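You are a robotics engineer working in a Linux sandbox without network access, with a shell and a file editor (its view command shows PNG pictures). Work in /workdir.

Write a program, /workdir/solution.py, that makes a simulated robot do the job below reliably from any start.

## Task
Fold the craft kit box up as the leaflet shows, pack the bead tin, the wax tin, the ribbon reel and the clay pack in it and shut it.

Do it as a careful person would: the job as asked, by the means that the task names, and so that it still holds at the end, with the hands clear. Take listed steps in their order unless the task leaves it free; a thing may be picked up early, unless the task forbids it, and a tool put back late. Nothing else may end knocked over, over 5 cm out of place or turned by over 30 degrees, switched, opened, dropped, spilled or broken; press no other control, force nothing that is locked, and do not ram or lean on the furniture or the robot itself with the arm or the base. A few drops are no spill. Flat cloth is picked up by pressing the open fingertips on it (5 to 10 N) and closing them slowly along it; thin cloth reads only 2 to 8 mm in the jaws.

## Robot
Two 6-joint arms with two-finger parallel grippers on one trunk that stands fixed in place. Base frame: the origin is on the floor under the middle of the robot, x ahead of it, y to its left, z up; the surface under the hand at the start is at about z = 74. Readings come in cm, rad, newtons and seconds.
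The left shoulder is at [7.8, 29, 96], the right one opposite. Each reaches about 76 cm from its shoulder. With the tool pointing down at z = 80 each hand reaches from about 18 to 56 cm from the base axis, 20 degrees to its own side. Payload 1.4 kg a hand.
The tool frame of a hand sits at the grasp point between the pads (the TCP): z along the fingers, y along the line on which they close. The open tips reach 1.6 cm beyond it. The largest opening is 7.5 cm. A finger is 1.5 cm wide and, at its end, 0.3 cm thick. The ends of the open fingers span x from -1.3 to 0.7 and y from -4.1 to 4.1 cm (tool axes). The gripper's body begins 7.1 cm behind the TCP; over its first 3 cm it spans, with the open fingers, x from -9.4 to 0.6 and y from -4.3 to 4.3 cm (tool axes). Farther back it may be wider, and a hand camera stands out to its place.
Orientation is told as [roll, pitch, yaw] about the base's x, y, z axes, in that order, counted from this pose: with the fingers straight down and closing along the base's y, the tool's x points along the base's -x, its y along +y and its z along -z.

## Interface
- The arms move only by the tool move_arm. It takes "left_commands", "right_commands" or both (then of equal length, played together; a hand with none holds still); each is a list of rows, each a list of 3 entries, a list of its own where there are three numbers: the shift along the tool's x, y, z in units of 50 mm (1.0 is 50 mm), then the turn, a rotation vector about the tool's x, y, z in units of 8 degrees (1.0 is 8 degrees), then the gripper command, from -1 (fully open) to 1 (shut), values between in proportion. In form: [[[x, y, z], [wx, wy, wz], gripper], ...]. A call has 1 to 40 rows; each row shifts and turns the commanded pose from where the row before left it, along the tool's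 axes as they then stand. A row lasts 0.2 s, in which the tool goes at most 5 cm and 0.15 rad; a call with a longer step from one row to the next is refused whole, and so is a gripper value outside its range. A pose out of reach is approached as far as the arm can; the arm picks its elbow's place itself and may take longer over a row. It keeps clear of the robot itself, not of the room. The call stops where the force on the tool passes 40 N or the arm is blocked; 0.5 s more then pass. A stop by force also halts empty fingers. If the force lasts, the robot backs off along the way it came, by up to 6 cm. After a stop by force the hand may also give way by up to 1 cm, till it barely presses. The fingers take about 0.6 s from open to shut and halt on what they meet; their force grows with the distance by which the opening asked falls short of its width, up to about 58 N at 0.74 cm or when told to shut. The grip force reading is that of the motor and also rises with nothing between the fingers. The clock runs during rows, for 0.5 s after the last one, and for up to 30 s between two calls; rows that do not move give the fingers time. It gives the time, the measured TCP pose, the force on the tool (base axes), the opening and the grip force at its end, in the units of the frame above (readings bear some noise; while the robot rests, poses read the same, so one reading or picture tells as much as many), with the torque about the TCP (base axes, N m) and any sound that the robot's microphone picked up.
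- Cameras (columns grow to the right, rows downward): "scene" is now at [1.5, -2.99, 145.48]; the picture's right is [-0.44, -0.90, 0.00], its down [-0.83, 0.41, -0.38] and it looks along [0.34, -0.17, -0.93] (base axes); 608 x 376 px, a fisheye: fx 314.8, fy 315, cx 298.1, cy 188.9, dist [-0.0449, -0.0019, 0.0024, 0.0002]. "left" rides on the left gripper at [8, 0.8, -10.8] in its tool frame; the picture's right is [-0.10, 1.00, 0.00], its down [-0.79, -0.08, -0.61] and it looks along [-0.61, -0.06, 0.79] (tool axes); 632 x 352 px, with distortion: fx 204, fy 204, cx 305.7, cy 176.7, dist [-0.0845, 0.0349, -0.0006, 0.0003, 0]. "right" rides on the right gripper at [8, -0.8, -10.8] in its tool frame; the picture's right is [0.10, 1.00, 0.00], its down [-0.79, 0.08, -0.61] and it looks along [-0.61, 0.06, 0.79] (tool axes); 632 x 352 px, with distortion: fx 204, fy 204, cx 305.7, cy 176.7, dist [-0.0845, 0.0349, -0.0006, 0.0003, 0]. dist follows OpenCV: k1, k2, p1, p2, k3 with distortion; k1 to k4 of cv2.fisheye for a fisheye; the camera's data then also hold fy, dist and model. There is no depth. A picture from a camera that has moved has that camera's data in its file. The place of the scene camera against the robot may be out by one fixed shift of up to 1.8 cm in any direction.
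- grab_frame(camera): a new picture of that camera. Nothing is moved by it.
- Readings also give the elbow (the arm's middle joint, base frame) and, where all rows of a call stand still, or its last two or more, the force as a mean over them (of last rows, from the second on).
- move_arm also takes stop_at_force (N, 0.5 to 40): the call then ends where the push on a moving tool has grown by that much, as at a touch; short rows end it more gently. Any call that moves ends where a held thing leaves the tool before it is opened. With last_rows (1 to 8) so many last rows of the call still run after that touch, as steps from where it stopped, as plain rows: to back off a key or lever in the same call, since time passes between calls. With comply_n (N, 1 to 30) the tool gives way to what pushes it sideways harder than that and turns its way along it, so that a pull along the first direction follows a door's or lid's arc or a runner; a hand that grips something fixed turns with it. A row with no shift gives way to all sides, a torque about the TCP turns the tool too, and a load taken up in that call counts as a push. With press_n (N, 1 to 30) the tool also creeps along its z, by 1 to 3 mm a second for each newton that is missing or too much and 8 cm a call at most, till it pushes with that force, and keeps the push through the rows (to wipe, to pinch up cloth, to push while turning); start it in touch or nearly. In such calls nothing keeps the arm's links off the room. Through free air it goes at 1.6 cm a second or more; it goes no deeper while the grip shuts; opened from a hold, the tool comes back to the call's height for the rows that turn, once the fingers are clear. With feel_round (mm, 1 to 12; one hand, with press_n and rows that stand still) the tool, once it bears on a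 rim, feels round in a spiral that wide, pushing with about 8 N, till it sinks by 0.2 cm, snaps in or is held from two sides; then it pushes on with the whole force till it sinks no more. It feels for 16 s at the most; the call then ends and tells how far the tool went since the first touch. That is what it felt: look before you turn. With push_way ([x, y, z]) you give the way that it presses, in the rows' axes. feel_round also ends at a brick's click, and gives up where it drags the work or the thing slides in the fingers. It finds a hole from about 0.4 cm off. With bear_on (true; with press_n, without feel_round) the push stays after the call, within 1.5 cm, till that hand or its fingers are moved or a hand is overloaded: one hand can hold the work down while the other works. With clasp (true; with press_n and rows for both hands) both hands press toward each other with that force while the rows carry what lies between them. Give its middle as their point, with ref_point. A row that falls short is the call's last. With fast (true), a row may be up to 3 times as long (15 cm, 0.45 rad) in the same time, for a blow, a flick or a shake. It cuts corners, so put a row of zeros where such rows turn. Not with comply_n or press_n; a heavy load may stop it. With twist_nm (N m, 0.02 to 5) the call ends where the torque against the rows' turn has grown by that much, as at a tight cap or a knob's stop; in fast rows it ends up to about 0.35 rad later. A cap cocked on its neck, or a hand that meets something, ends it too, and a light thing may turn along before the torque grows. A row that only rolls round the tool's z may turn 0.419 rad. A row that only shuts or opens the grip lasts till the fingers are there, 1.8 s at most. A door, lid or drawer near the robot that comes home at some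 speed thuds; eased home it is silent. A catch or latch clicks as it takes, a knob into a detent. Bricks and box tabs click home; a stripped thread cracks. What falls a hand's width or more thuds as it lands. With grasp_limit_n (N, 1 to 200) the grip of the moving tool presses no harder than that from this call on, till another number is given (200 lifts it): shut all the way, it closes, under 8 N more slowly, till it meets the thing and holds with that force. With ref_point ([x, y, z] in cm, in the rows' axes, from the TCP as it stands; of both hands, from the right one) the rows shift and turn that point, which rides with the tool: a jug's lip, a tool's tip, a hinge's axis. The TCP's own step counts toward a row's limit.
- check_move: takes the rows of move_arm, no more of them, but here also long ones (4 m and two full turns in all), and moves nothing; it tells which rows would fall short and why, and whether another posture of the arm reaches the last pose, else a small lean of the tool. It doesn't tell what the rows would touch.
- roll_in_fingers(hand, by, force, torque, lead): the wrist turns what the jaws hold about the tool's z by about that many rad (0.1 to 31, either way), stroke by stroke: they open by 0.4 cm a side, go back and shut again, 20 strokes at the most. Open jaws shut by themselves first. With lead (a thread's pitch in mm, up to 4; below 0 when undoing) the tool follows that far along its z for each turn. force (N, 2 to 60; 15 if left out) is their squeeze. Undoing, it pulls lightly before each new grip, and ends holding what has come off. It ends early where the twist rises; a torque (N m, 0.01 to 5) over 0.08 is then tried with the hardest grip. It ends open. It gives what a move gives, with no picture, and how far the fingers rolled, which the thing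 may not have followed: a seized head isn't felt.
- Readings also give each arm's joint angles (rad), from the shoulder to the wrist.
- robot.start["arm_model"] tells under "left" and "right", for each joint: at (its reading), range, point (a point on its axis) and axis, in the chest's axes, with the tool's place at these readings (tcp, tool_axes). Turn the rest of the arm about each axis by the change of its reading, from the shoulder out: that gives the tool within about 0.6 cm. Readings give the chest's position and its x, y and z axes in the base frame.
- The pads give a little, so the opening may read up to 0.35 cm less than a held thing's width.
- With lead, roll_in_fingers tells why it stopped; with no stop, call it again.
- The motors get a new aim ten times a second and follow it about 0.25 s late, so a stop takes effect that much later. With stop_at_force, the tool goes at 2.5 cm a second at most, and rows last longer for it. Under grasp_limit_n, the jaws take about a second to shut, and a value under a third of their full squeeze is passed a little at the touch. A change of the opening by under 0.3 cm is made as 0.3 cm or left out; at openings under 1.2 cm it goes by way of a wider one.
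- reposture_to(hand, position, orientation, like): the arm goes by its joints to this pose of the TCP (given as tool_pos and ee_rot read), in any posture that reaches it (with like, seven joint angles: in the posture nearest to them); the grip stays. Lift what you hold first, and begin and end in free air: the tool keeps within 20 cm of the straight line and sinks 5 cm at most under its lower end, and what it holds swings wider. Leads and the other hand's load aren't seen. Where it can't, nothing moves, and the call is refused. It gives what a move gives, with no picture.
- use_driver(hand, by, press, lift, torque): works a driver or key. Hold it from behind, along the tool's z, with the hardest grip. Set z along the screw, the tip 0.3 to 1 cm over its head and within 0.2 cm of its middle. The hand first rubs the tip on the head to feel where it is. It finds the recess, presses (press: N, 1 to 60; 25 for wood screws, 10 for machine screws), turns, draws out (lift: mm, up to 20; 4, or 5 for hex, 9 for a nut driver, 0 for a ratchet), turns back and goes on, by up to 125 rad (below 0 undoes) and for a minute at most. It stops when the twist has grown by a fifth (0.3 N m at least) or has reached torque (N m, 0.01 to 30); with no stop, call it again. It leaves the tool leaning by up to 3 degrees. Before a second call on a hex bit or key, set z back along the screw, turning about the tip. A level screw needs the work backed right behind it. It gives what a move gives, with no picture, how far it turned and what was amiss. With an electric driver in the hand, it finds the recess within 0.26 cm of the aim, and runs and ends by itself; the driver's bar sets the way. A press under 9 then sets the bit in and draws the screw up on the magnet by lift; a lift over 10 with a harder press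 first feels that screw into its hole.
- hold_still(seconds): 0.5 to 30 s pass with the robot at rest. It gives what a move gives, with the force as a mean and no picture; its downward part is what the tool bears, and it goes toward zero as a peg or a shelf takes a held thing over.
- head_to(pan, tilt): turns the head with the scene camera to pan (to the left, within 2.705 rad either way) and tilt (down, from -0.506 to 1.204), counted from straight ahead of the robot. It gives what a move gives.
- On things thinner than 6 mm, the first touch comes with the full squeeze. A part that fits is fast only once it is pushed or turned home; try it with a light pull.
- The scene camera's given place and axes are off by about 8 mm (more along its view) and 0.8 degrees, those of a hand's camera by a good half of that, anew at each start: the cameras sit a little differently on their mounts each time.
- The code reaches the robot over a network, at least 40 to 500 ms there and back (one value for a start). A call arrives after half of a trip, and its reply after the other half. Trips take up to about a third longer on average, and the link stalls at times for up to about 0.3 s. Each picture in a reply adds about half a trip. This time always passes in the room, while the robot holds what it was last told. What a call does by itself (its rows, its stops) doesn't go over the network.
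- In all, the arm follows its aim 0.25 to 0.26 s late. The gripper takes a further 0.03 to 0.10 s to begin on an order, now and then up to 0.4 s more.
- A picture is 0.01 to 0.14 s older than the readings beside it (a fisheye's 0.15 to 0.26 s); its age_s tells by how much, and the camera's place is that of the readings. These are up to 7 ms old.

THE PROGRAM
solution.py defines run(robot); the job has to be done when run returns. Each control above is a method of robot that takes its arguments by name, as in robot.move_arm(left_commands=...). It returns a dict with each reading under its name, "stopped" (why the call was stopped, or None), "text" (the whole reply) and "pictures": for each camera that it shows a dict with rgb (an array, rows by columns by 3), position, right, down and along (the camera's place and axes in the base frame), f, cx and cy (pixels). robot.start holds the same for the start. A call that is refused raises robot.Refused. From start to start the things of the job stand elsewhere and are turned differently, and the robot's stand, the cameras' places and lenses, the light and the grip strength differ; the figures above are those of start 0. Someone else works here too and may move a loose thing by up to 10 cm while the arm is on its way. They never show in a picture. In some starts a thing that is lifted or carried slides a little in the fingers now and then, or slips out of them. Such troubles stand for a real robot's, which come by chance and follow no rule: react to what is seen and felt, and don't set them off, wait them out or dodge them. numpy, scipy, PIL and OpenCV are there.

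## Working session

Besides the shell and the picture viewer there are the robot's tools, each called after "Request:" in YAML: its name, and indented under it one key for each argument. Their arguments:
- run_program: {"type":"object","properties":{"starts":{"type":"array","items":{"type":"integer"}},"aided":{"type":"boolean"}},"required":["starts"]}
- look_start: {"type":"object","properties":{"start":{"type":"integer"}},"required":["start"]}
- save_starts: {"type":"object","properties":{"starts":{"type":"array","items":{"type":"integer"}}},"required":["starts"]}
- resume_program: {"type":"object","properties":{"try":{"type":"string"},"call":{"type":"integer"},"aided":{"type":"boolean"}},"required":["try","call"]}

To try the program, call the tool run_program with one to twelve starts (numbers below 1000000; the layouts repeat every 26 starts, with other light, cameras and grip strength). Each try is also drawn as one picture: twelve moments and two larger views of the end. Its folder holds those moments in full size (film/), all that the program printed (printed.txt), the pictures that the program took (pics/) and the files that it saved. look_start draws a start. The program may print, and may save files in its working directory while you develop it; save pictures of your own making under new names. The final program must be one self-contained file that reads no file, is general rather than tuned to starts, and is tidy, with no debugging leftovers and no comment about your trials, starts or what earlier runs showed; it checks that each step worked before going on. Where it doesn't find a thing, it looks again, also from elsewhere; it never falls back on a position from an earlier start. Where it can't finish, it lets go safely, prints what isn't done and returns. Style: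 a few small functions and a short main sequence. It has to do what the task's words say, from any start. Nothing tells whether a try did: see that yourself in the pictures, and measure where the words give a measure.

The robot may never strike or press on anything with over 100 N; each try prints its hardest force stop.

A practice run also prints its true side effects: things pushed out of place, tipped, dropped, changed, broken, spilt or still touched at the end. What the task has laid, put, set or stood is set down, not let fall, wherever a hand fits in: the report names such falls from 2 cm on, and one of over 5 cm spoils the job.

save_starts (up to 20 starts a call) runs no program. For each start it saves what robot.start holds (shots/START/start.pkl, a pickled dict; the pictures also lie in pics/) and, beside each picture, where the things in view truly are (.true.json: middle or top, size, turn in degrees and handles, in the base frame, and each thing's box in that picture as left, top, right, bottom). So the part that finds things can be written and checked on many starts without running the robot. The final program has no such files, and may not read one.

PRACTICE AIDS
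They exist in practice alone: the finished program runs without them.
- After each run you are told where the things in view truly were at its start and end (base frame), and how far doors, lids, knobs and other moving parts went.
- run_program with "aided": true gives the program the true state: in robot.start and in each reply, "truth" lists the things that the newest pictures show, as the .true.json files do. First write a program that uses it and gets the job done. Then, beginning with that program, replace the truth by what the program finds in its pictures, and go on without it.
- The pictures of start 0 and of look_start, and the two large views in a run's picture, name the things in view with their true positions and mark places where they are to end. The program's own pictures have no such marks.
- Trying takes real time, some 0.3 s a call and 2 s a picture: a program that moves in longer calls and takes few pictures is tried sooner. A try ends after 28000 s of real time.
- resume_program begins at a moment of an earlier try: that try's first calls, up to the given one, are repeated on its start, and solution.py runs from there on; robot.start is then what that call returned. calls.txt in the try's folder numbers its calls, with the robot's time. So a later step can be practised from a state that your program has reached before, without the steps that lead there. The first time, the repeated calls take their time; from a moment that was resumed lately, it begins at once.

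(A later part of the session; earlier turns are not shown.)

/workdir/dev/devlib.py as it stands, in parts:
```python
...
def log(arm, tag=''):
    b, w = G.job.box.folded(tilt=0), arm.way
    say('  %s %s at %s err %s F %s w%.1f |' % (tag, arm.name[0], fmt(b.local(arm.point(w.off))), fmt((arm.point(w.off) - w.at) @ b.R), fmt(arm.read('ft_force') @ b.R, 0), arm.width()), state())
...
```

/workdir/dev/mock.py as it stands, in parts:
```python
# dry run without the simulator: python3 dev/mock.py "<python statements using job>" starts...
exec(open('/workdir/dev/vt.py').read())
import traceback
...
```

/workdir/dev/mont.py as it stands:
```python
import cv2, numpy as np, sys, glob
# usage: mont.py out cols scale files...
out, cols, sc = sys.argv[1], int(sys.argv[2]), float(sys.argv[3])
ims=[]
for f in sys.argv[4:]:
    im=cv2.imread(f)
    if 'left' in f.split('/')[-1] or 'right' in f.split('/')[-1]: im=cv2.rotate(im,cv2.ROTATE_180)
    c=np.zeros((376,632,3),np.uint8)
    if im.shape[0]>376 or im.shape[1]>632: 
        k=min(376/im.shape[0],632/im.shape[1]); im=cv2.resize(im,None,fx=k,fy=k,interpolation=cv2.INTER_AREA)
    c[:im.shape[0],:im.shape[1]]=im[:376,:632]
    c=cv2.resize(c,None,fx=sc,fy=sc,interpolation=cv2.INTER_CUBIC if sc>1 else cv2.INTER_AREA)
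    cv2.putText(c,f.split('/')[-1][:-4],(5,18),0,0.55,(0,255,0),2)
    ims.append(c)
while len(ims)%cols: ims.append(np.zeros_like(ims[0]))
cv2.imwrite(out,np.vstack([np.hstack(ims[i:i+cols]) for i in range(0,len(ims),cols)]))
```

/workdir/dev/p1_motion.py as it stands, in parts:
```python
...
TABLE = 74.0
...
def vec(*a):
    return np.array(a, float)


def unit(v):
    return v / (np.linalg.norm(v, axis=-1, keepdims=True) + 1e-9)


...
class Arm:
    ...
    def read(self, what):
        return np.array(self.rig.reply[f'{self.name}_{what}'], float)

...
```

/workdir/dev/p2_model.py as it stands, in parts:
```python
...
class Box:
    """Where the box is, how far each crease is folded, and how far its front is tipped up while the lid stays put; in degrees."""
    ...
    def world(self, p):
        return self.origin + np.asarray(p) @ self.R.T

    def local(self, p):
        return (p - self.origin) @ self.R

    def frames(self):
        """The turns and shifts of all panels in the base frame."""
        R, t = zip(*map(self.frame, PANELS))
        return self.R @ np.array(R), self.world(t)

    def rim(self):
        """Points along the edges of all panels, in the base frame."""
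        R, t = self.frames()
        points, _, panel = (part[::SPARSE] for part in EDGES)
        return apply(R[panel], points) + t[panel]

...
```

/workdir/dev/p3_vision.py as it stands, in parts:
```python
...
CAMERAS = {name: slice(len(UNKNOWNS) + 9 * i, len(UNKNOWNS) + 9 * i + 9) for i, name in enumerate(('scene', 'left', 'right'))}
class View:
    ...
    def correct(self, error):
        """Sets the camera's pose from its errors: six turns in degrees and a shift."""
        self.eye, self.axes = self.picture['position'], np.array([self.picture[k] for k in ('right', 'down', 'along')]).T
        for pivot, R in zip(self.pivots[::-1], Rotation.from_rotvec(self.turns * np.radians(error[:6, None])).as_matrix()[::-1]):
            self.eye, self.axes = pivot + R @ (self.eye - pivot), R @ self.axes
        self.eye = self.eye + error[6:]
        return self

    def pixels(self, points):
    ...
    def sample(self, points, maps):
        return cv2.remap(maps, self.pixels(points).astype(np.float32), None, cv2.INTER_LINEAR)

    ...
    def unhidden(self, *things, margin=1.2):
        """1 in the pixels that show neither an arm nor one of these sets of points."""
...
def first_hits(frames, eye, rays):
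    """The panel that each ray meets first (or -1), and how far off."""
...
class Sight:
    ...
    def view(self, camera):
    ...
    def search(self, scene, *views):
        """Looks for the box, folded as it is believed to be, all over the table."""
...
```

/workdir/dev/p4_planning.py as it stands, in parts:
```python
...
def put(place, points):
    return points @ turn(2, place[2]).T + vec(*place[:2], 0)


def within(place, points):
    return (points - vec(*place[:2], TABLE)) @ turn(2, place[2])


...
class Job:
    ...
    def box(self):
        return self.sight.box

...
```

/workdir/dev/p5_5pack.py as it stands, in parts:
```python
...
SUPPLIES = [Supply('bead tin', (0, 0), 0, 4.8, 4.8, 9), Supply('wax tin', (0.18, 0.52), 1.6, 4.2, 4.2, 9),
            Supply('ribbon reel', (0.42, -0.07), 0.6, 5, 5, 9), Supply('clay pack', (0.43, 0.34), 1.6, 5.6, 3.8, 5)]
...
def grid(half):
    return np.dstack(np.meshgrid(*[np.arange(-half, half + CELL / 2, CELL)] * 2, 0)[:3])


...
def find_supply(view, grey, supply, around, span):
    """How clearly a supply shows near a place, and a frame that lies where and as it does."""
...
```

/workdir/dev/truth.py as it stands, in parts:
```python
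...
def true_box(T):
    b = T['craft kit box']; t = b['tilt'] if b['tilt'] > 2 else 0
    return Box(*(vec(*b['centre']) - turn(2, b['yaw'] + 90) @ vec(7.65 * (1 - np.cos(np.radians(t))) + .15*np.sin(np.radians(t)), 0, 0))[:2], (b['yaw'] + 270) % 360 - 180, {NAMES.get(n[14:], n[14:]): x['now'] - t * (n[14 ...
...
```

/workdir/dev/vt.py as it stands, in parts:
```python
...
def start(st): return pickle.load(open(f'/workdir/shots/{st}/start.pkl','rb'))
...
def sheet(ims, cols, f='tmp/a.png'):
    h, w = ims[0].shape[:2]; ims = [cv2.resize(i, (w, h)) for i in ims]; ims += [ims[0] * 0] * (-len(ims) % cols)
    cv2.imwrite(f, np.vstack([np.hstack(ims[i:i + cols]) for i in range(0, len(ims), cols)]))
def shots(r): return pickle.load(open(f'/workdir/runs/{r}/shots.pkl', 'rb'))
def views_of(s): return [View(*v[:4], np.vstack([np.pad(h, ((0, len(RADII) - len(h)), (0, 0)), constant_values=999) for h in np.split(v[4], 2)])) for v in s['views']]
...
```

```bash
cd /workdir; python3 - <<'E'
import glob,re
names=['bead tin','wax tin','ribbon reel','clay pack']
for f in sorted(glob.glob('runs/05[89]_start*/log.txt')):
    t=open(f).read(); m=re.search(r'items (.*)',t)
    if not m: continue
    it=[tuple(map(float,x.split(','))) for x in m.group(1).split()]
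    yaw=re.findall(r'\[[-\d. ]+ y(-?\d+)',t[:m.start()])
    out=[]
    for n,p in zip(names,it):
        l=re.findall(r'lay c\d+ %s \((.*?), (.*?)\) True'%n,t); k=re.findall(r'pick c\d+ %s (\w)\d+ \((-?\d+)'%n,t)
        if l: u,v=map(float,l[-1]); out.append('%s %s%s u%.1f: %+.1f %+.1f'%(n[:4],*k[-1],u,p[0]-u,p[1]-v))
    print(f[5:-8], ' | '.join(out))
E
cat dev/p3_vision.py
```

```text
058_start0 bead r38 u-2.6: +1.0 -0.9 | wax  r20 u3.5: +1.1 -0.3 | ribb r38 u-2.6: +1.0 -0.9 | clay r20 u3.5: +0.7 -0.4
058_start12 bead r-25 u3.5: -0.7 -1.5 | wax  r10 u-2.6: -0.6 -0.3 | ribb l10 u-2.6: -0.6 -0.4 | clay r10 u3.5: +1.1 -0.5
058_start2 bead r20 u3.5: -0.3 +0.2 | wax  r30 u-2.6: -0.6 -0.1 | ribb r30 u-2.6: +0.2 -0.6 | clay r20 u3.5: +0.4 +0.1
058_start3 bead r38 u3.5: -0.5 +0.9 | wax  r45 u-2.6: -0.2 +0.9 | ribb r20 u-2.6: -1.6 +0.1 | clay r30 u3.5: +0.7 +0.9
058_start5 bead r10 u-2.6: +0.7 +0.1 | wax  r30 u3.5: +0.1 +0.2 | ribb l38 u-2.6: +0.9 +1.2 | clay r38 u3.5: +0.3 +0.7
058_start8 bead r20 u3.5: +0.3 +0.0 | wax  r10 u-2.6: -0.1 -0.1 | ribb r10 u3.5: -0.5 -0.5 | clay r10 u-2.6: +0.2 +0.0
059_start1 bead r30 u3.5: -0.6 -0.2 | wax  r45 u-2.6: +0.2 -0.1 | ribb l30 u-2.6: -1.2 +1.0 | clay r45 u3.5: -1.5 +0.0
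059_start10 bead l20 u3.5: -1.4 +0.7 | wax  r20 u3.5: +0.2 +0.8 | ribb l30 u-2.6: -0.5 +0.9 | clay r20 u-2.6: -0.3 -0.6
059_start12 bead r20 u-2.6: -0.7 -0.5 | wax  r0 u-2.6: +0.4 -0.9 | ribb r20 u3.5: +0.7 +0.0 | clay r10 u3.5: +0.5 -0.8
059_start13 bead r20 u3.5: +0.6 -0.8 | wax  r20 u-2.6: -0.5 -0.5 | ribb l38 u-2.6: +0.5 -0.2 | clay r20 u3.5: +0.6 -0.5
059_start23 bead r10 u3.5: -2.0 +0.6 | wax  l-12 u-2.6: -0.6 +0.9 | ribb r20 u-2.6: -1.6 +1.9 | clay l38 u3.5: -4.7 +2.2
059_start4 bead l20 u3.5: -1.4 -0.6 | wax  l20 u-2.6: +0.0 -0.3 | ribb l30 u-2.6: -1.2 +0.1 | clay l20 u3.5: -1.2 -0.3
059_start6 bead l30 u-2.6: +1.0 +0.6 | wax  l45 u-2.6: +1.4 +0.6 | ribb l38 u3.5: +0.9 +0.3 | clay r45 u3.5: -0.9 +0.6
059_start7 bead r30 u-2.6: +0.9 -0.7 | wax  l38 u-2.6: +0.4 -0.6 | ribb r30 u3.5: -0.3 -0.2 | clay r20 u3.5: +0.3 -1.0
059_start8 bead r30 u3.5: +0.9 +0.9 | wax  r30 u-2.6: +0.1 +1.0 | ribb r10 u3.5: +0.0 -0.2 | clay r20 u-2.6: +1.0 +1.1


# ---------------------------------------------------------------- seeing

FINGER_ENDS = np.array([[0.68, -3.93, 1.6], [0.68, 3.93, 1.6]])
UNKNOWNS = ['x', 'y', 'yaw', 'tilt', *PANELS]
CAMERAS = {name: slice(len(UNKNOWNS) + 9 * i, len(UNKNOWNS) + 9 * i + 9) for i, name in enumerate(('scene', 'left', 'right'))}


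class View:
    """A picture, the axes about which its camera may be turned amiss, and the balls of the arms that hide things in it."""

    def __init__(self, camera, picture, pivots, axes, balls):
        self.camera, self.picture, self.pivots, self.turns, self.balls = camera, picture, pivots, axes, balls
        self.rgb = picture['rgb'].astype(np.float32)
        logs = np.log(cv2.GaussianBlur(self.rgb, (0, 0), 0.7) + 25)
        pink = logs[..., 0] + logs[..., 2] - 2 * logs[..., 1]
        black, white = (cv2.morphologyEx(mask.astype(np.uint8), cv2.MORPH_OPEN, np.ones((4, 4)))
                        for mask in ((self.rgb.max(-1) < 75) & (pink < 0.15), self.rgb.min(-1) > 243))
        self.maps = np.dstack([np.clip(pink, -0.2, 0.4), logs.mean(-1), 1 - cv2.dilate(black, np.ones((5, 5))), 1 - white]).astype(np.float32)
        self.correct(np.zeros(9))

    def correct(self, error):
        """Sets the camera's pose from its errors: six turns in degrees and a shift."""
        self.eye, self.axes = self.picture['position'], np.array([self.picture[k] for k in ('right', 'down', 'along')]).T
        for pivot, R in zip(self.pivots[::-1], Rotation.from_rotvec(self.turns * np.radians(error[:6, None])).as_matrix()[::-1]):
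            self.eye, self.axes = pivot + R @ (self.eye - pivot), R @ self.axes
        self.eye = self.eye + error[6:]
        return self

    def pixels(self, points):
        x, y, z = np.moveaxis((points - self.eye) @ self.axes, -1, 0)
        r, k = np.hypot(x, y) + 1e-9, self.picture['dist']
        if self.picture['model'] == 'radial':
            a = np.minimum(r / np.maximum(z, 1e-3), 3)
            bent = a * (1 + a * a * (k[0] + a * a * k[1]))
        else:
            a = np.arctan2(r, z)
            bent = a * np.polyval([*k[::-1], 1], a * a)
        return np.stack([self.picture['f'] * bent * x / r + self.picture['cx'], self.picture['fy'] * bent * y / r + self.picture['cy']], -1)

    def sample(self, points, maps):
        return cv2.remap(maps, self.pixels(points).astype(np.float32), None, cv2.INTER_LINEAR)

    def clear(self, points):
        """Which points neither an arm nor the arms' mount hides."""
        rays, far = unit(points - self.eye), np.linalg.norm(points - self.eye, axis=-1)
        ahead = np.clip(rays @ (self.balls - self.eye).T, 0, far[:, None])
        gaps = np.linalg.norm(self.eye + ahead[..., None] * rays[:, None] - self.balls, axis=-1)
        radii = np.tile(RADII, 2) + 0.4
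        behind = self.eye[0] + rays[:, 0] * (MOUNT[1] - self.eye[2]) / np.minimum(rays[:, 2], -1e-3) < MOUNT[0]
        return (gaps > radii)[:, np.linalg.norm(self.balls - self.eye, axis=-1) > 7.5].all(1) & ~(behind & (self.eye[2] > MOUNT[1]))

    def unhidden(self, *things, margin=1.2):
        """1 in the pixels that show neither an arm nor one of these sets of points."""
        mask = np.ones(self.rgb.shape[:2], np.float32)
        sizes = self.picture['f'] * (np.tile(RADII, 2) + margin) / np.linalg.norm(self.balls - self.eye, axis=-1)
        for (x, y), size in zip(self.pixels(self.balls).astype(int).tolist(), sizes):
            if size < 65:
                cv2.circle(mask, (x, y), int(size), 0, -1)
        for points in things:
            cv2.fillConvexPoly(mask, cv2.convexHull(self.pixels(points).astype(np.int32)), 0)
        return mask

    def pinkness(self, white=0.0):
        """Above 0 on the card, below 0 on bright things of other colours, 0 where the picture tells nothing."""
        pink, lit, tinted = (self.maps[..., i] for i in (0, 2, 3))
        return np.tanh((pink - float(np.median(pink[lit * tinted > 0])) - 0.1) / 0.1) * lit * tinted + white * (1 - tinted)


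def finger_ends(view, p, R):
    """The pixels of the ends of the open fingers, where both stand out against a bright ground."""
    found = []
    for x, y in np.round(view.pixels(p + FINGER_ENDS @ R.T)).astype(int):
        patch = cv2.resize(view.rgb[y - 22:y + 30, x - 24:x + 24, 0], None, fx=4, fy=4, interpolation=cv2.INTER_CUBIC)
        dark, bright = np.percentile(patch[-30:], 10), np.percentile(patch[:100], 30)
        _, labels, stats, _ = cv2.connectedComponentsWithStats((patch < 0.55 * dark + 0.45 * bright).astype(np.uint8))
        if bright < dark + 40 or len(stats) < 2:
            return None
        rows, columns = np.nonzero(labels == 1 + stats[1:, 4].argmax())
        top = rows < rows.min() + 8
        if rows.min() < 16 or np.ptp(columns[top]) > 32:
            return None
        found.append(vec(x - 24, y - 22) + (vec(columns[top].mean(), rows.min()) - 1.5) / 4)
    return np.array(found)


def locate(layers, inside, outside, ranges, steps, allowed=lambda poses: True):
    """The x, y and yaw within the ranges at which a pattern stands out most, and by how much.

    layers are (view, map) pairs; the maps are to be high at the points inside and low at those outside."""
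    points = np.vstack([inside, outside])
    weights = np.concatenate([np.full(len(inside), 1 / len(inside)), np.full(len(outside), -1 / len(outside))])

    def score(poses):
        placed = points @ turn(2, -poses[:, 2]) + np.pad(poses[:, None, :2], ((0, 0), (0, 0), (0, 1)))
        return sum(view.sample(placed, image) for view, image in layers) @ weights * allowed(poses)

    poses = np.array(list(product(*(np.arange(low, high + 1e-6, step) for (low, high), step in zip(ranges, steps)))))
    around = np.array(list(product((-1, 0, 1), repeat=3))) * np.multiply(steps, np.ptp(ranges, axis=1) > 0)
    for shrink in (2, 4, 8, 16, 32):
        scores = np.concatenate([score(part) for part in np.array_split(poses, len(poses) // 2000 + 1)])
        best = poses[np.argsort(-scores)[:12]]
        poses = np.unique((best[:, None] + around / shrink).reshape(-1, 3), axis=0)
    return best[0], scores.max()


def first_hits(frames, eye, rays):
    """The panel that each ray meets first (or -1), and how far off."""
    depth = np.full((len(PANELS), len(rays)), np.inf)
    for n, (R, t, (_, _, _, outline)) in enumerate(zip(*frames, PANELS.values())):
        start, way = (eye - t) @ R, rays @ R
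        far = (np.sign(start[2]) * CARD / 2 - start[2]) / (way[:, 2] + 1e-9)
        corners = np.array(outline)
        edges, to = np.roll(corners, -1, 0) - corners, (start[:2] + far[:, None] * way[:, :2])[:, None] - corners
        sides = edges[:, 0] * to[..., 1] - edges[:, 1] * to[..., 0]
        depth[n] = np.where(((sides > 0).all(1) | (sides < 0).all(1)) & (far > 0), far, np.inf)
    return np.where(np.isfinite(depth.min(0)), depth.argmin(0), -1), depth.min(0)


def seen_edges(frames, view):
    """The edge points in view: place, a pixel's step out of the panel, panel, and whether the background lies beyond."""
    points, along, panel = EDGES
    R, t = frames[0][panel], frames[1][panel]
    normal = R[..., 2] * np.sign(np.sum((view.eye - t) * R[..., 2], -1))[:, None]
    outward = apply(R, points - MIDDLES[panel])
    points = apply(R, points) + t + normal * CARD / 2
    ray, far = unit(points - view.eye), np.linalg.norm(points - view.eye, axis=-1)
    out = unit(np.cross(ray, apply(R, along)))
    out *= np.sign(np.sum(out * outward, -1))[:, None]
    inner, _ = first_hits(frames, view.eye, unit(points - 0.06 * out - view.eye))
    outer, beyond = first_hits(frames, view.eye, unit(points + 0.45 * out - view.eye))
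    flush = (np.abs(np.sum(frames[0][outer][..., 2] * normal, -1)) > 0.93) & (beyond < far + 1.2)
    keep = (inner == panel) & ((outer < 0) | ~flush & (beyond > far - 0.6)) & view.clear(points)
    return points[keep], out[keep] * far[keep, None] / view.picture['f'], panel[keep], outer[keep] < 0


def edge_offsets(view, points, out, rim, scale):
    """How many pixels farther out the picture shows each edge, how sure and how sharp that is, and whether it can tell."""
    reach = int(2 * scale.max()) + 1
    offsets = np.arange(-reach - 1, reach + 2.0)
    profile = np.moveaxis(view.sample(points[:, None] + out[:, None] * np.arange(-reach - 1, reach + 4.0)[:, None], view.maps), -1, 0)
    (pink, light, lit), tinted = profile[:3, :, :-2], profile[3, :, 4:]
    usual = np.interp(light[:, 1:-1], (5.25, 5.55), (0.2, 0.08))
    fade, shade = np.tanh(np.maximum(pink[:, :-2] - pink[:, 2:], 0) / usual), np.abs(light[:, :-2] - light[:, 2:])
    strength = np.where(rim[:, None], fade, 0.5 * np.tanh(fade + 3 * shade))
    known, offsets = lit[:, :-2] * lit[:, 2:] * tinted, offsets[1:-1]
    weights = strength ** 2 * known * np.exp(-0.5 * (offsets / scale[:, None]) ** 2)
    total = weights.sum(1) + 1e-6
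    miss = weights @ offsets / total
    return miss, total / (total + 0.1), np.sum(weights * (offsets - miss[:, None]) ** 2, 1) / total, known[:, reach]


Fit = namedtuple('Fit', 'support share box errors doubt')


def fit(start, errors, doubt, view):
    """Moves the box, its creases and the camera onto the picture's edges, each as far as the doubt about it allows."""
    box, change, prior, own = start, np.zeros(len(doubt)), np.linalg.inv(doubt), CAMERAS[view.camera]
    least = np.full(len(doubt), -np.inf)
    least[3:len(UNKNOWNS)] = [-(30 if 'ear' in name else 2) - angle for name, angle in {'tilt': start.tilt, **start.angles}.items()]
    for narrowing in (1.6, 1.6, 1.1, 0.8, 0.55, 0.4, 0.28, 0.2, 0.12, 0.06, 0):
        R, t = frames = box.frames()
        points, out, panel, rim = seen_edges(frames, view.correct((errors + change)[own]))
        if len(points) < 10:
            return Fit(0, 0, start, errors, doubt)
        pull = out / np.sum(out ** 2, -1)[:, None]
        spin = lambda axis, about: np.radians(np.sum(np.cross(axis, points[:, None] - about) * pull[:, None], -1))
        J = np.zeros((len(points), len(doubt)))
        J[:, :len(UNKNOWNS)] = np.hstack([pull[:, :2], spin(Z, vec(box.x, box.y, 0)),
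                                          spin(box.R[:, 1], box.world(vec(7.65, 0, 0))) * ~MOVED_BY[panel, list(PANELS).index('back'), None],
                                          spin(apply(R, HINGES[:, 1]), apply(R, HINGES[:, 0]) + t) * MOVED_BY[panel]])
        J[:, own] = -np.hstack([spin(view.turns, view.pivots), pull])
        scale = np.clip(narrowing * np.sqrt(np.sum(J @ doubt * J, 1)), 1.5, 24)
        miss, sure, blur, known = edge_offsets(view, points, out, rim, scale)
        weight = trust = sure * np.where(rim, 1, np.clip((10 - scale) / 6, 0, 1)) / (2 + blur + 0.3 * scale ** 2) / 2
        for _ in range(3):
            H = J.T @ (J * weight[:, None]) + prior
            step = np.linalg.solve(H, J.T @ (weight * miss) - prior @ change)
            weight = trust / (1 + ((miss - J @ step) / (0.5 * scale + 0.5)) ** 2)
        change = np.maximum(change + step, least)
        box = start.changed(dict(zip(UNKNOWNS, change)))
    pixels = view.pixels(points)
    crowd = np.exp(-np.sum((pixels[:, None] - pixels) ** 2, -1) / 18).sum(1)
    support = known / crowd @ (sure - np.where(rim, 0.45, 0.3)) - 0.25 * change @ prior @ change
    return Fit(support, known @ (sure > 0.5) / max(known.sum(), 30), box, errors + change, np.linalg.inv(H))


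class Sight:
    """What is believed of the box and of the errors of the arms and the cameras, with the doubt about it all."""

    def __init__(self, rig):
        self.rig, self.box, self.guesses, self.fingers = rig, Box(0, 0, 0), ({},), {'left': [], 'right': []}
        joints = [0.8, 1.1, 1.1, 1.8, 1.6, 3, 0.3, 0.3, 0.3]
        self.doubt = np.diag(np.square([0.1] * len(UNKNOWNS) + [0.8, 0.8, 0.8, 0.01, 0.01, 0.01, 1, 1, 1] + joints * 2))
        self.errors = np.zeros(len(self.doubt))

    def view(self, camera):
        picture = self.rig.picture(camera)
        balls = np.vstack([arm.balls()[0] for arm in self.rig.arms])
        if camera == 'scene':
            view = View(camera, picture, np.tile(picture['position'], (6, 1)), np.tile(np.eye(3), (2, 1)), balls)
        else:
            arm = getattr(self.rig, camera)
            view = View(camera, picture, *forward(arm.side, inverse(arm.side, *arm.reading()))[2:], balls)
            self.remount(view, arm)
        return view.correct(self.errors[CAMERAS[camera]])

    def remount(self, view, arm):
        """Shifts a hand camera on its mount so that it sees the fingers' ends where they are."""
        (p, R), seen = arm.reading(), self.fingers[arm.name]
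        ends = finger_ends(view, p, R) if arm.width() > OPEN - 0.06 else None
        if ends is not None:
            seen.append(ends)
        if seen:
            shift = least_squares(lambda m: (view.pixels(p + (FINGER_ENDS - m) @ R.T) - np.median(seen, 0)).ravel(), np.zeros(3)).x
            view.picture = {**view.picture, 'position': view.picture['position'] + R @ shift}

    def expect(self, box=None, guesses=({},), place=0.0, **doubts):
        """Sets what the next look starts from: guesses at the angles, and more doubt about the place (cm) and the named angles."""
        doubts = {'x': place, 'y': place, 'yaw': 4 * place, **doubts}
        self.box, self.guesses = box or self.box, guesses
        self.doubt = self.doubt + np.diag(np.square([doubts.get(name, 0) for name in UNKNOWNS] + [0] * 27))

    def follow(self, box, views):
        """Fits a guess to one view after the other: the support for it, the views that agree, and the belief that results."""
        support, seen, errors, doubt = 0, 0, self.errors, self.doubt
        for view in views:
            drift = np.zeros(len(doubt))
            drift[CAMERAS[view.camera]] = (view.camera != 'scene') * vec(0.03, 0.03, 0.03, 0.2, 0.2, 0.2, 0.12, 0.12, 0.12)
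            found = fit(box, errors, doubt + np.diag(drift ** 2), view)
            support += found.support
            if found.share > 0.55:
                seen, (box, errors, doubt) = seen + 1, found[2:]
        return support, seen, (box, errors, doubt)

    def update(self, views):
        """Takes the guess that the views support most, the whole scene first if the place is in doubt; tells whether the box was seen."""
        views = sorted(views, key=lambda view: (view.camera == 'scene') != (self.doubt[0, 0] > 1))
        _, seen, belief = max((self.follow(self.box.folded(**guess), views) for guess in self.guesses), key=lambda option: option[0])
        if seen:
            (box, self.errors, self.doubt), self.guesses = belief, ({},)
            self.box = box.folded(tilt=0) if box.tilt < box.angles['back'] + 8 else box.folded(back=0)
        for arm in self.rig.arms:
            error = self.errors[CAMERAS[arm.name]]
            arm.offsets, arm.shift = np.radians(error[:6]), error[6:]
        for view in views:
            view.correct(self.errors[CAMERAS[view.camera]])
        return seen > 0

    def search(self, scene, *views):
        """Looks for the box, folded as it is believed to be, all over the table."""
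        shape = self.box.moved()
        points, out, _, rim = seen_edges(shape.frames(), Overhead(scene.picture))
        points, out = points[rim][::4], unit(out[rim][::4])
        (x, y, yaw), _ = locate([(scene, scene.pinkness())], np.vstack([points - 1.2 * out, points - 3.5 * out]), points + 1.5 * out,
                                [(18, 62), (-10, 38), (-120, 130)], (2, 2, 10))
        self.expect(shape.moved(x, y, yaw), self.guesses, place=1)
        return self.update([scene, *views])


class Overhead:
    """A view from far above."""

    def __init__(self, picture):
        self.eye, self.picture, self.clear = vec(0, 0, 900), picture, lambda points: True
```

```bash
cd /workdir
cat dev/vt.py | head -50; python3 dev/mont.py tmp/m.png 2 1 runs/059_start4/seek414l.jpg runs/059_start4/seek434l.jpg runs/059_start4/seek438l.jpg runs/059_start4/seek448l.jpg; ls runs/059_start4/seek*
```

```text
import glob,pickle,sys,time,json
for f in sorted(glob.glob('/workdir/dev/p[0-5]_*.py')): exec(compile(open(f).read(),f,'exec'))
exec(open('/workdir/dev/truth.py').read())
class Replay(Rig):
    def __init__(s, r): s.reply = r; s.clicks = 0; s.arms = s.left, s.right = Arm(s, 'left'), Arm(s, 'right')
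    def picture(s, camera): return s.P if hasattr(s, 'P') else s.reply['pictures'][camera]
    def at(s, shot): s.reply, s.P = shot['r'], shot['P']; return shot['camera']
def start(st): return pickle.load(open(f'/workdir/shots/{st}/start.pkl','rb'))
LAY=pickle.load(open('/workdir/tmp/lay.pkl','rb'))
def sheet(ims, cols, f='tmp/a.png'):
    h, w = ims[0].shape[:2]; ims = [cv2.resize(i, (w, h)) for i in ims]; ims += [ims[0] * 0] * (-len(ims) % cols)
    cv2.imwrite(f, np.vstack([np.hstack(ims[i:i + cols]) for i in range(0, len(ims), cols)]))
def shots(r): return pickle.load(open(f'/workdir/runs/{r}/shots.pkl', 'rb'))
def views_of(s): return [View(*v[:4], np.vstack([np.pad(h, ((0, len(RADII) - len(h)), (0, 0)), constant_values=999) for h in np.split(v[4], 2)])) for v in s['views']]
def sight_of(s):
    g = Sight(type('R', (), dict(arms=()))); g.box, g.errors, g.doubt = Box(*s['pre'][0]), *s['pre'][1:]; g.guesses = s['guesses']; return g
runs/059_start4/seek405s.jpg
runs/059_start4/seek414l.jpg
runs/059_start4/seek416s.jpg
runs/059_start4/seek418l.jpg
runs/059_start4/seek420s.jpg
runs/059_start4/seek422l.jpg
runs/059_start4/seek424s.jpg
runs/059_start4/seek426l.jpg
runs/059_start4/seek428s.jpg
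runs/059_start4/seek430l.jpg
runs/059_start4/seek432s.jpg
runs/059_start4/seek434l.jpg
runs/059_start4/seek436s.jpg
runs/059_start4/seek438l.jpg
runs/059_start4/seek448l.jpg
runs/059_start4/seek458l.jpg
runs/059_start4/seek463s.jpg
runs/059_start4/seek465l.jpg
runs/059_start4/seek475l.jpg
```

View /workdir/tmp/m.png

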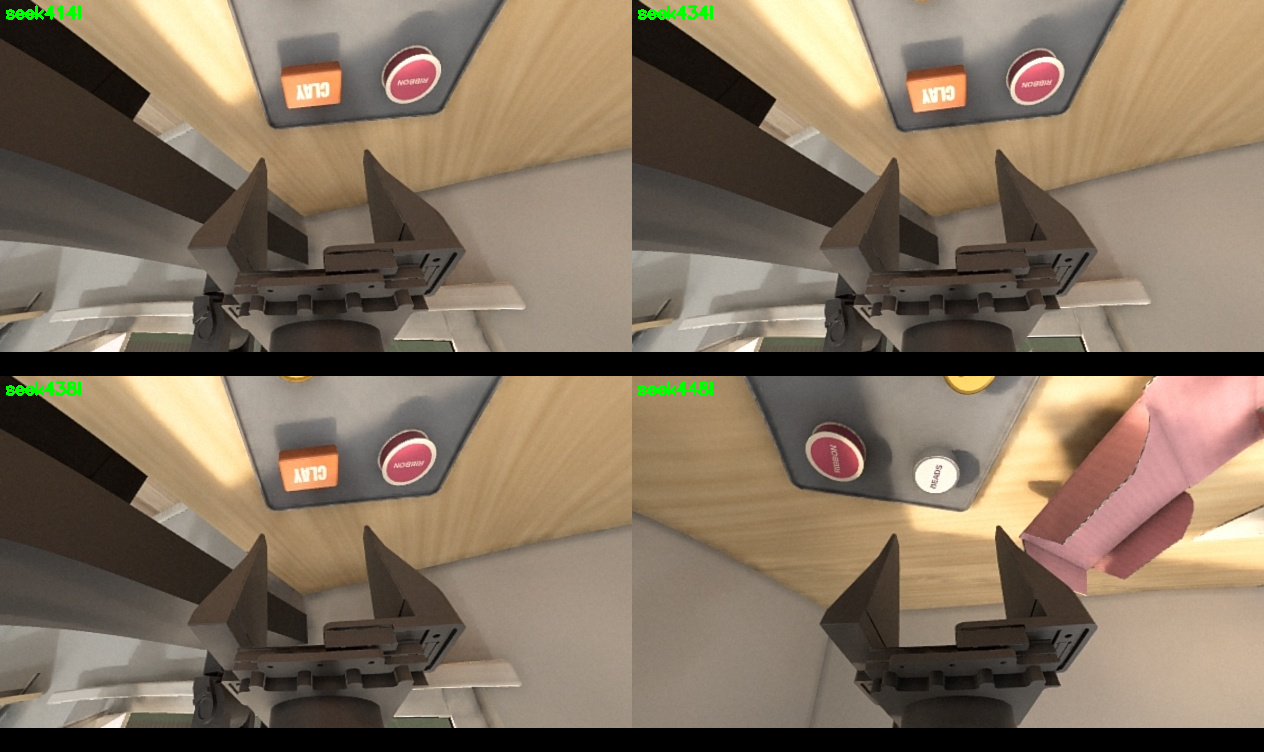

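```bash
cd /workdir; cat > tmp/hue.py <<'E'
exec(open('/workdir/dev/vt.py').read())
import collections
out=collections.defaultdict(list)
for r in sorted(glob.glob('runs/05[89]_start*')):
    try: S=shots(r[5:])
    except Exception as e: continue
    for s in S:
        if 'seek' not in s: continue
        v=views_of(dict(views=[s['view']]))[0].correct(s['errors'][CAMERAS[s['view'][0]]])
        floor = put(s['tray'], np.array(list(product(range(-8, 9, 2), range(-8, 9, 2), [TABLE + 0.4]))))
        col = v.sample(floor[None], v.rgb)[0][v.sample(floor[None], v.unhidden(Box(*s['box']).rim()))[0] > 0.9]
        if len(col)<30: continue
        grey=np.log(np.median(col,0)+10)
        for sup in SUPPLIES:
            t=s['T'].get(sup.name)
            if not t or t['when']<s['seek']-1 or np.abs(within(s['tray'],vec(*t['centre']))[:2]).max()>10: continue
            px=v.pixels(vec(*t['centre']))
            if not (40<px[0]<590 and 30<px[1]<330) or (v.camera!='scene' and np.linalg.norm(v.eye-t['centre'])>30): continue
            sc,spot=find_supply(v,grey,sup,Box(*t['centre'][:2],0),3.5)
            pts=grid(1.4)+vec(spot.x,spot.y,TABLE+2.2)
            c=np.log(v.sample(pts,v.rgb)+10).reshape(-1,3)-grey
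            h=np.stack([c[:,0]-c[:,1],c[:,1]-c[:,2]],1); k=np.argsort(-np.linalg.norm(h,axis=1))[:len(h)//2]
            out[sup.name,v.camera=='scene'].append((round(float(sc),3),r[5:],s['seek'],np.round(np.median(h[k],0),2).tolist()))
for k,x in out.items():
    x.sort(); H=np.array([a[3] for a in x]); print(k,len(x),'med',x[len(x)//2][0],'hue',np.percentile(H,[5,50,95],axis=0).T.round(2).tolist()); print('   ',[a for i,a in enumerate(x) if a[1] not in [b[1] for b in x[:i]]][:3])
E
python3 tmp/hue.py
```

```text
('bead tin', True) 26 med 0.177 hue [[-0.08, -0.04, -0.02], [-0.08, 0.0, 0.03]]
    [(0.137, '059_start10', 488, [-0.03999999910593033, -0.0]), (0.157, '059_start4', 405, [-0.05999999865889549, -0.10000000149011612]), (0.167, '058_start2', 466, [-0.019999999552965164, 0.029999999329447746])]
('wax tin', True) 29 med 0.204 hue [[0.04, 0.19, 0.21], [0.38, 0.58, 0.61]]
    [(0.1, '059_start4', 405, [0.05999999865889549, 0.36000001430511475]), (0.19, '059_start1', 432, [0.1599999964237213, 0.5799999833106995]), (0.2, '058_start3', 421, [0.20999999344348907, 0.5799999833106995])]
('ribbon reel', True) 32 med 0.167 hue [[0.61, 0.64, 0.69], [-0.24, -0.17, -0.15]]
    [(0.156, '059_start4', 432, [0.6299999952316284, -0.20999999344348907]), (0.157, '059_start23', 510, [0.5799999833106995, -0.1599999964237213]), (0.161, '058_start12', 465, [0.6200000047683716, -0.17000000178813934])]
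('clay pack', True) 26 med 0.197 hue [[0.25, 0.4, 0.46], [0.28, 0.32, 0.41]]
    [(0.111, '059_start4', 420, [0.25, 0.2800000011920929]), (0.175, '059_start1', 432, [0.33000001311302185, 0.30000001192092896]), (0.188, '059_start6', 437, [0.36000001430511475, 0.30000001192092896])]
('wax tin', False) 43 med 0.196 hue [[0.09, 0.18, 0.22], [0.5, 0.61, 0.67]]
    [(0.173, '059_start23', 530, [0.1899999976158142, 0.5899999737739563]), (0.176, '058_start3', 431, [0.18000000715255737, 0.6299999952316284]), (0.182, '058_start5', 441, [0.1899999976158142, 0.6100000143051147])]
('ribbon reel', False) 43 med 0.187 hue [[0.47, 0.65, 0.73], [-0.27, -0.19, -0.16]]
    [(0.145, '059_start12', 518, [0.4699999988079071, -0.1599999964237213]), (0.156, '059_start10', 509, [0.3199999928474426, -0.17000000178813934]), (0.164, '059_start7', 540, [0.699999988079071, -0.1899999976158142])]
('clay pack', False) 28 med 0.187 hue [[0.11, 0.43, 0.48], [0.27, 0.36, 0.44]]
    [(0.035, '059_start4', 430, [0.05000000074505806, 0.3400000035762787]), (0.173, '059_start12', 511, [0.47999998927116394, 0.2800000011920929]), (0.174, '059_start1', 442, [0.3499999940395355, 0.4099999964237213])]
('bead tin', False) 31 med 0.173 hue [[-0.13, -0.05, 0.04], [-0.03, 0.01, 0.09]]
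    [(0.065, '058_start8', 427, [-0.07000000029802322, -0.009999999776482582]), (0.068, '058_start5', 433, [-0.05000000074505806, 0.019999999552965164]), (0.112, '059_start7', 519, [0.07000000029802322, 0.1599999964237213])]
```

```bash
cd /workdir; cat > tmp/hue2.py <<'E'
exec(open('/workdir/dev/vt.py').read())
ims=[]
for r,n in (('059_start4',405),('059_start4',430),('058_start8',427),('058_start5',433)):
    s=[s for s in shots(r) if s.get('seek')==n][0]
    v=views_of(dict(views=[s['view']]))[0].correct(s['errors'][CAMERAS[s['view'][0]]])
    floor = put(s['tray'], np.array(list(product(range(-8, 9, 2), range(-8, 9, 2), [TABLE + 0.4]))))
    col = v.sample(floor[None], v.rgb)[0][v.sample(floor[None], v.unhidden(Box(*s['box']).rim()))[0] > 0.9]
    print(r,n,v.camera,'grey',np.median(col,0))
    for sup in SUPPLIES:
        c=v.sample(grid(1.4)+vec(*s['T'][sup.name]['centre'][:2],TABLE+2.2),v.rgb).reshape(-1,3); print('   ',sup.name,np.median(c[np.argsort(c[:,2])[:len(c)//2]],0))
    ims.append(cv2.resize(v.sample(grid(15)+vec(*s['tray'][:2],TABLE+2.2),v.rgb)[...,::-1].astype(np.uint8),None,fx=2,fy=2))
sheet(ims,4)
E
python3 tmp/hue2.py
```

```text
059_start4 405 scene grey [163.  151.2 135.9]
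    bead tin [242.6 234.7 231.4]
    wax tin [236.1 203.4 127. ]
    ribbon reel [198.   93.5 109.5]
    clay pack [244.6 170.3 113.1]
059_start4 430 left grey [166.6 121.8 118.8]
    bead tin [0. 0. 0.]
    wax tin [0. 0. 0.]
    ribbon reel [201.4  92.2 108.6]
    clay pack [252.8 166.5 104.1]
058_start8 427 right grey [83.4 80.7 85.5]
    bead tin [40.9 36.3 34. ]
    wax tin [142.6 117.   68.7]
    ribbon reel [99.8 44.3 59. ]
    clay pack [144.1  82.   52.2]
058_start5 433 right grey [131.7 132.2 134.8]
    bead tin [113.7 116.  118.8]
    wax tin [202.2 169.2  95.5]
    ribbon reel [12.5  6.8  8.2]
    clay pack [0. 0. 0.]
```

View /workdir/tmp/a.png

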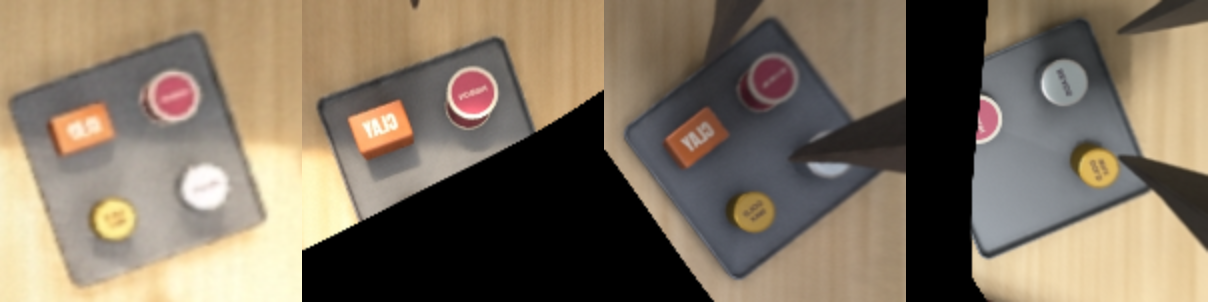

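```bash
cd /workdir; cat > tmp/hue3.py <<'E'
exec(open('/workdir/dev/vt.py').read())
import collections
def grey_of(view, tray, rim):
    floor = put(tray, np.array(list(product(range(-9, 10), range(-9, 10), [TABLE + 0.4]))))[None]
    colours = np.log(view.sample(floor, view.rgb)[view.sample(floor, view.unhidden(rim)) > 0.9] + 10)
    if len(colours) < 80: return None
    hues = np.diff(colours)
    alike = np.linalg.norm(hues[:, None] - hues, axis=-1) < 0.08
    return np.median(colours[alike[alike.sum(1).argmax()]], 0)
out=collections.defaultdict(list); wrong=collections.defaultdict(list)
for r in sorted(glob.glob('runs/05[89]_start*')):
    try: S=shots(r[5:])
    except Exception as e: continue
    for s in S:
        if 'seek' not in s: continue
        v=views_of(dict(views=[s['view']]))[0].correct(s['errors'][CAMERAS[s['view'][0]]])
        grey=grey_of(v,s['tray'],Box(*s['box']).rim())
        if grey is None: continue
        for sup in SUPPLIES:
            t=s['T'].get(sup.name)
            if not t or t['when']<s['seek']-1: continue
            if np.abs(within(s['tray'],vec(*t['centre']))[:2]).max()>10:
                if v.camera=='scene': wrong[sup.name].append((round(float(find_supply(v,grey,sup,Box(*s['tray']),10)[0]),3),r[5:],s['seek']))
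                continue
            px=v.pixels(vec(*t['centre']))
            if not (40<px[0]<590 and 30<px[1]<330) or (v.camera!='scene' and np.linalg.norm(v.eye-t['centre'])>30): continue
            sc,spot=find_supply(v,grey,sup,Box(*t['centre'][:2],0),3.5)
            out[sup.name,v.camera=='scene'].append((round(float(sc),3),r[5:],s['seek']))
            if v.camera=='scene':
                for o in SUPPLIES:
                    if o is not sup: wrong[o.name].append((round(float(find_supply(v,grey,o,Box(*t['centre'][:2],0),3)[0]),3),r[5:],s['seek'],sup.name))
for k,x in out.items():
    x.sort(); print(k,len(x),'med',x[len(x)//2][0],[a for i,a in enumerate(x) if a[1] not in [b[1] for b in x[:i]]][:3])
for k,x in wrong.items():
    x.sort(reverse=True); print('wrong',k,[a for i,a in enumerate(x) if a[1] not in [b[1] for b in x[:i]]][:3])
E
python3 tmp/hue3.py
```

```text
('bead tin', True) 26 med 0.168 [(0.13, '059_start10', 488), (0.143, '059_start4', 405), (0.15, '059_start6', 437)]
('wax tin', True) 29 med 0.206 [(0.149, '059_start4', 432), (0.204, '058_start3', 421), (0.204, '059_start1', 432)]
('ribbon reel', True) 32 med 0.171 [(0.163, '059_start23', 548), (0.167, '059_start12', 516), (0.167, '059_start4', 420)]
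('clay pack', True) 26 med 0.201 [(0.145, '059_start4', 432), (0.198, '058_start2', 466), (0.199, '058_start12', 465)]
('wax tin', False) 43 med 0.201 [(0.174, '059_start23', 530), (0.177, '058_start3', 431), (0.184, '058_start5', 451)]
('ribbon reel', False) 43 med 0.185 [(0.153, '059_start12', 518), (0.161, '059_start4', 475), (0.164, '059_start7', 540)]
('clay pack', False) 28 med 0.198 [(0.181, '059_start4', 426), (0.183, '058_start5', 423), (0.187, '059_start14', 511)]
('bead tin', False) 31 med 0.171 [(0.068, '058_start8', 427), (0.086, '058_start5', 433), (0.087, '059_start7', 519)]
wrong wax tin [(0.049, '059_start4', 436, 'clay pack'), (0.04, '059_start1', 432, 'clay pack'), (0.038, '058_start12', 465, 'clay pack')]
wrong ribbon reel [(0.014, '059_start10', 488, 'clay pack'), (0.012, '059_start12', 516, 'clay pack'), (0.011, '058_start8', 417, 'clay pack')]
wrong clay pack [(0.029, '059_start12', 516, 'wax tin'), (0.029, '059_start10', 527, 'wax tin'), (0.026, '058_start0', 454, 'wax tin')]
wrong bead tin [(0.039, '059_start12', 501, 'ribbon reel'), (0.037, '059_start4', 463), (0.034, '059_start1', 432, 'ribbon reel')]
```

```bash
cd /workdir; cat > tmp/hue4.py <<'E'
exec(open('/workdir/tmp/hue3.py').read().split('out=coll')[0])
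ims=[]
for r in sorted(glob.glob('runs/059_start*')):
    S=shots(r[5:]); greys={}; line=[]
    for i,s in enumerate(S):
        if 'seek' in s:
            v=views_of(dict(views=[s['view']]))[0].correct(s['errors'][CAMERAS[s['view'][0]]])
            g=grey_of(v,s['tray'],Box(*s['box']).rim())
            if g is not None: greys[v.camera]=g
            continue
        if not greys or not s['ok']: continue
        b=Box(*s['box']); tb=true_box(s['T'])
        if b.angles['lid']>20: continue
        for v in views_of(s):
            v.correct(s['errors'][CAMERAS[v.camera]])
            for sup in SUPPLIES:
                t=s['T'].get(sup.name); p=tb.local(vec(*t['centre']))
                if np.abs(p[:2]).max()>7 or p[2]>1.5: continue
                w=b.world(p)
                top=w+0.9*Z; ray=unit(top-v.eye); hit,d=first_hits(b.frames(),v.eye,ray[None])
                if d[0]<np.linalg.norm(top-v.eye) or not v.sample(top[None,None],v.unhidden(margin=0))[0,0]: continue
                sc,spot=find_supply(v,greys.get(v.camera,greys['scene']),sup,Box(w[0],w[1],0),3)
                e=b.local(spot.origin)[:2]-p[:2]; line.append('%s %s %.2f %+.1f %+.1f'%(v.camera[0],sup.name[:4],sc,*e))
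                if len(ims)<12 and v.camera!='scene' and i%3==0: ims.append(cv2.resize(v.sample(b.world(grid(12)+2.1*Z),v.rgb)[...,::-1].astype(np.uint8),None,fx=1.7,fy=1.7))
    print(r[9:],' | '.join(line[:9]))
sheet(ims,6)
E
python3 tmp/hue4.py
```

```text
start1 l bead 0.10 -0.2 -0.1 | r bead 0.18 -0.1 +0.2 | r ribb 0.04 +0.6 +2.9 | l bead 0.19 +0.3 -0.0 | l ribb 0.01 -2.7 +1.3 | l clay 0.19 +0.0 +0.3 | l bead 0.19 +0.0 -0.0 | l ribb 0.01 -0.7 +0.5 | l clay 0.20 -0.3 +0.1
start10 l clay 0.08 +1.0 -0.4 | r bead 0.19 +0.2 -0.2 | r clay 0.08 +0.2 +0.0 | l bead 0.07 -1.0 -0.6 | l wax  0.13 +1.0 -0.4 | l clay 0.08 +1.8 +0.0 | l bead 0.05 +1.6 -2.4 | l wax  0.12 +0.2 +0.2 | l ribb 0.10 -1.4 +2.6
start11 
start12 r clay 0.05 +2.1 -0.2 | r clay 0.14 +0.4 +0.1 | r wax  0.15 -0.3 +0.0 | r ribb 0.00 -0.3 +0.0 | l bead 0.21 -0.1 -0.4 | l wax  0.19 +0.3 -0.3 | l ribb 0.02 -0.1 -0.7 | l clay 0.07 -2.5 +0.9 | l bead 0.21 +0.2 -0.2
start13 r clay 0.17 +0.0 -0.2 | r bead 0.16 +0.0 -0.2 | r clay 0.12 -1.8 -0.3 | l bead 0.20 +0.0 -0.2 | l wax  0.10 +1.2 +0.2 | l clay 0.16 -0.0 +0.0 | l bead 0.20 +0.0 -0.2 | l wax  0.16 +0.2 +0.0 | l ribb 0.02 +1.8 +2.4
start14 l wax  0.14 -0.0 +0.2 | r bead 0.03 -0.0 +0.2
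start23 s clay 0.12 -0.8 +0.5 | r clay 0.11 +0.7 -0.2 | l bead 0.00 -2.6 -1.0 | l clay 0.18 +0.0 +0.0 | r bead 0.13 -0.2 -0.1 | r wax  0.16 -0.6 -0.0 | r clay 0.16 -0.2 -0.1 | r bead 0.15 +0.1 -0.2 | r wax  0.16 -0.4 -0.1
start4 l clay 0.19 +0.0 +0.0 | l bead 0.19 -0.2 -0.1 | l clay 0.14 +0.1 -0.2 | l bead 0.20 -0.0 -0.3 | l wax  0.16 -0.6 +0.1 | l bead 0.12 -0.4 -0.1 | l wax  0.16 +0.1 -0.2 | l ribb 0.04 +1.9 -2.3 | l clay 0.16 -0.0 -0.3
start6 l bead 0.21 +0.1 +0.2 | l bead 0.01 +1.3 +2.0 | l wax  0.14 -0.2 +0.1 | l bead 0.21 +0.2 +0.3 | l wax  0.19 -0.2 +0.1 | l ribb 0.09 +1.0 +2.6 | l bead 0.19 +0.1 +0.4 | l wax  0.19 -0.1 +0.4 | l ribb 0.10 +1.0 +2.8
start7 r clay 0.12 -0.9 +0.1 | l bead 0.21 -0.0 +0.0 | l clay 0.12 -1.2 +0.4 | l bead 0.21 -0.0 +0.0 | l wax  0.18 +0.1 +0.3 | l clay 0.18 +0.1 +0.3 | l bead 0.21 -0.0 +0.0 | l wax  0.19 +0.2 +0.1 | l clay 0.18 +0.2 +0.1
start8 r clay 0.15 -0.1 -0.2 | r wax  0.16 +0.2 -0.8 | r bead 0.18 -0.2 +0.1 | r wax  0.15 +0.3 -0.7 | r clay 0.17 +0.7 -0.4 | l bead 0.17 +0.2 -0.1 | l wax  0.13 -0.3 -0.5
start9 
```

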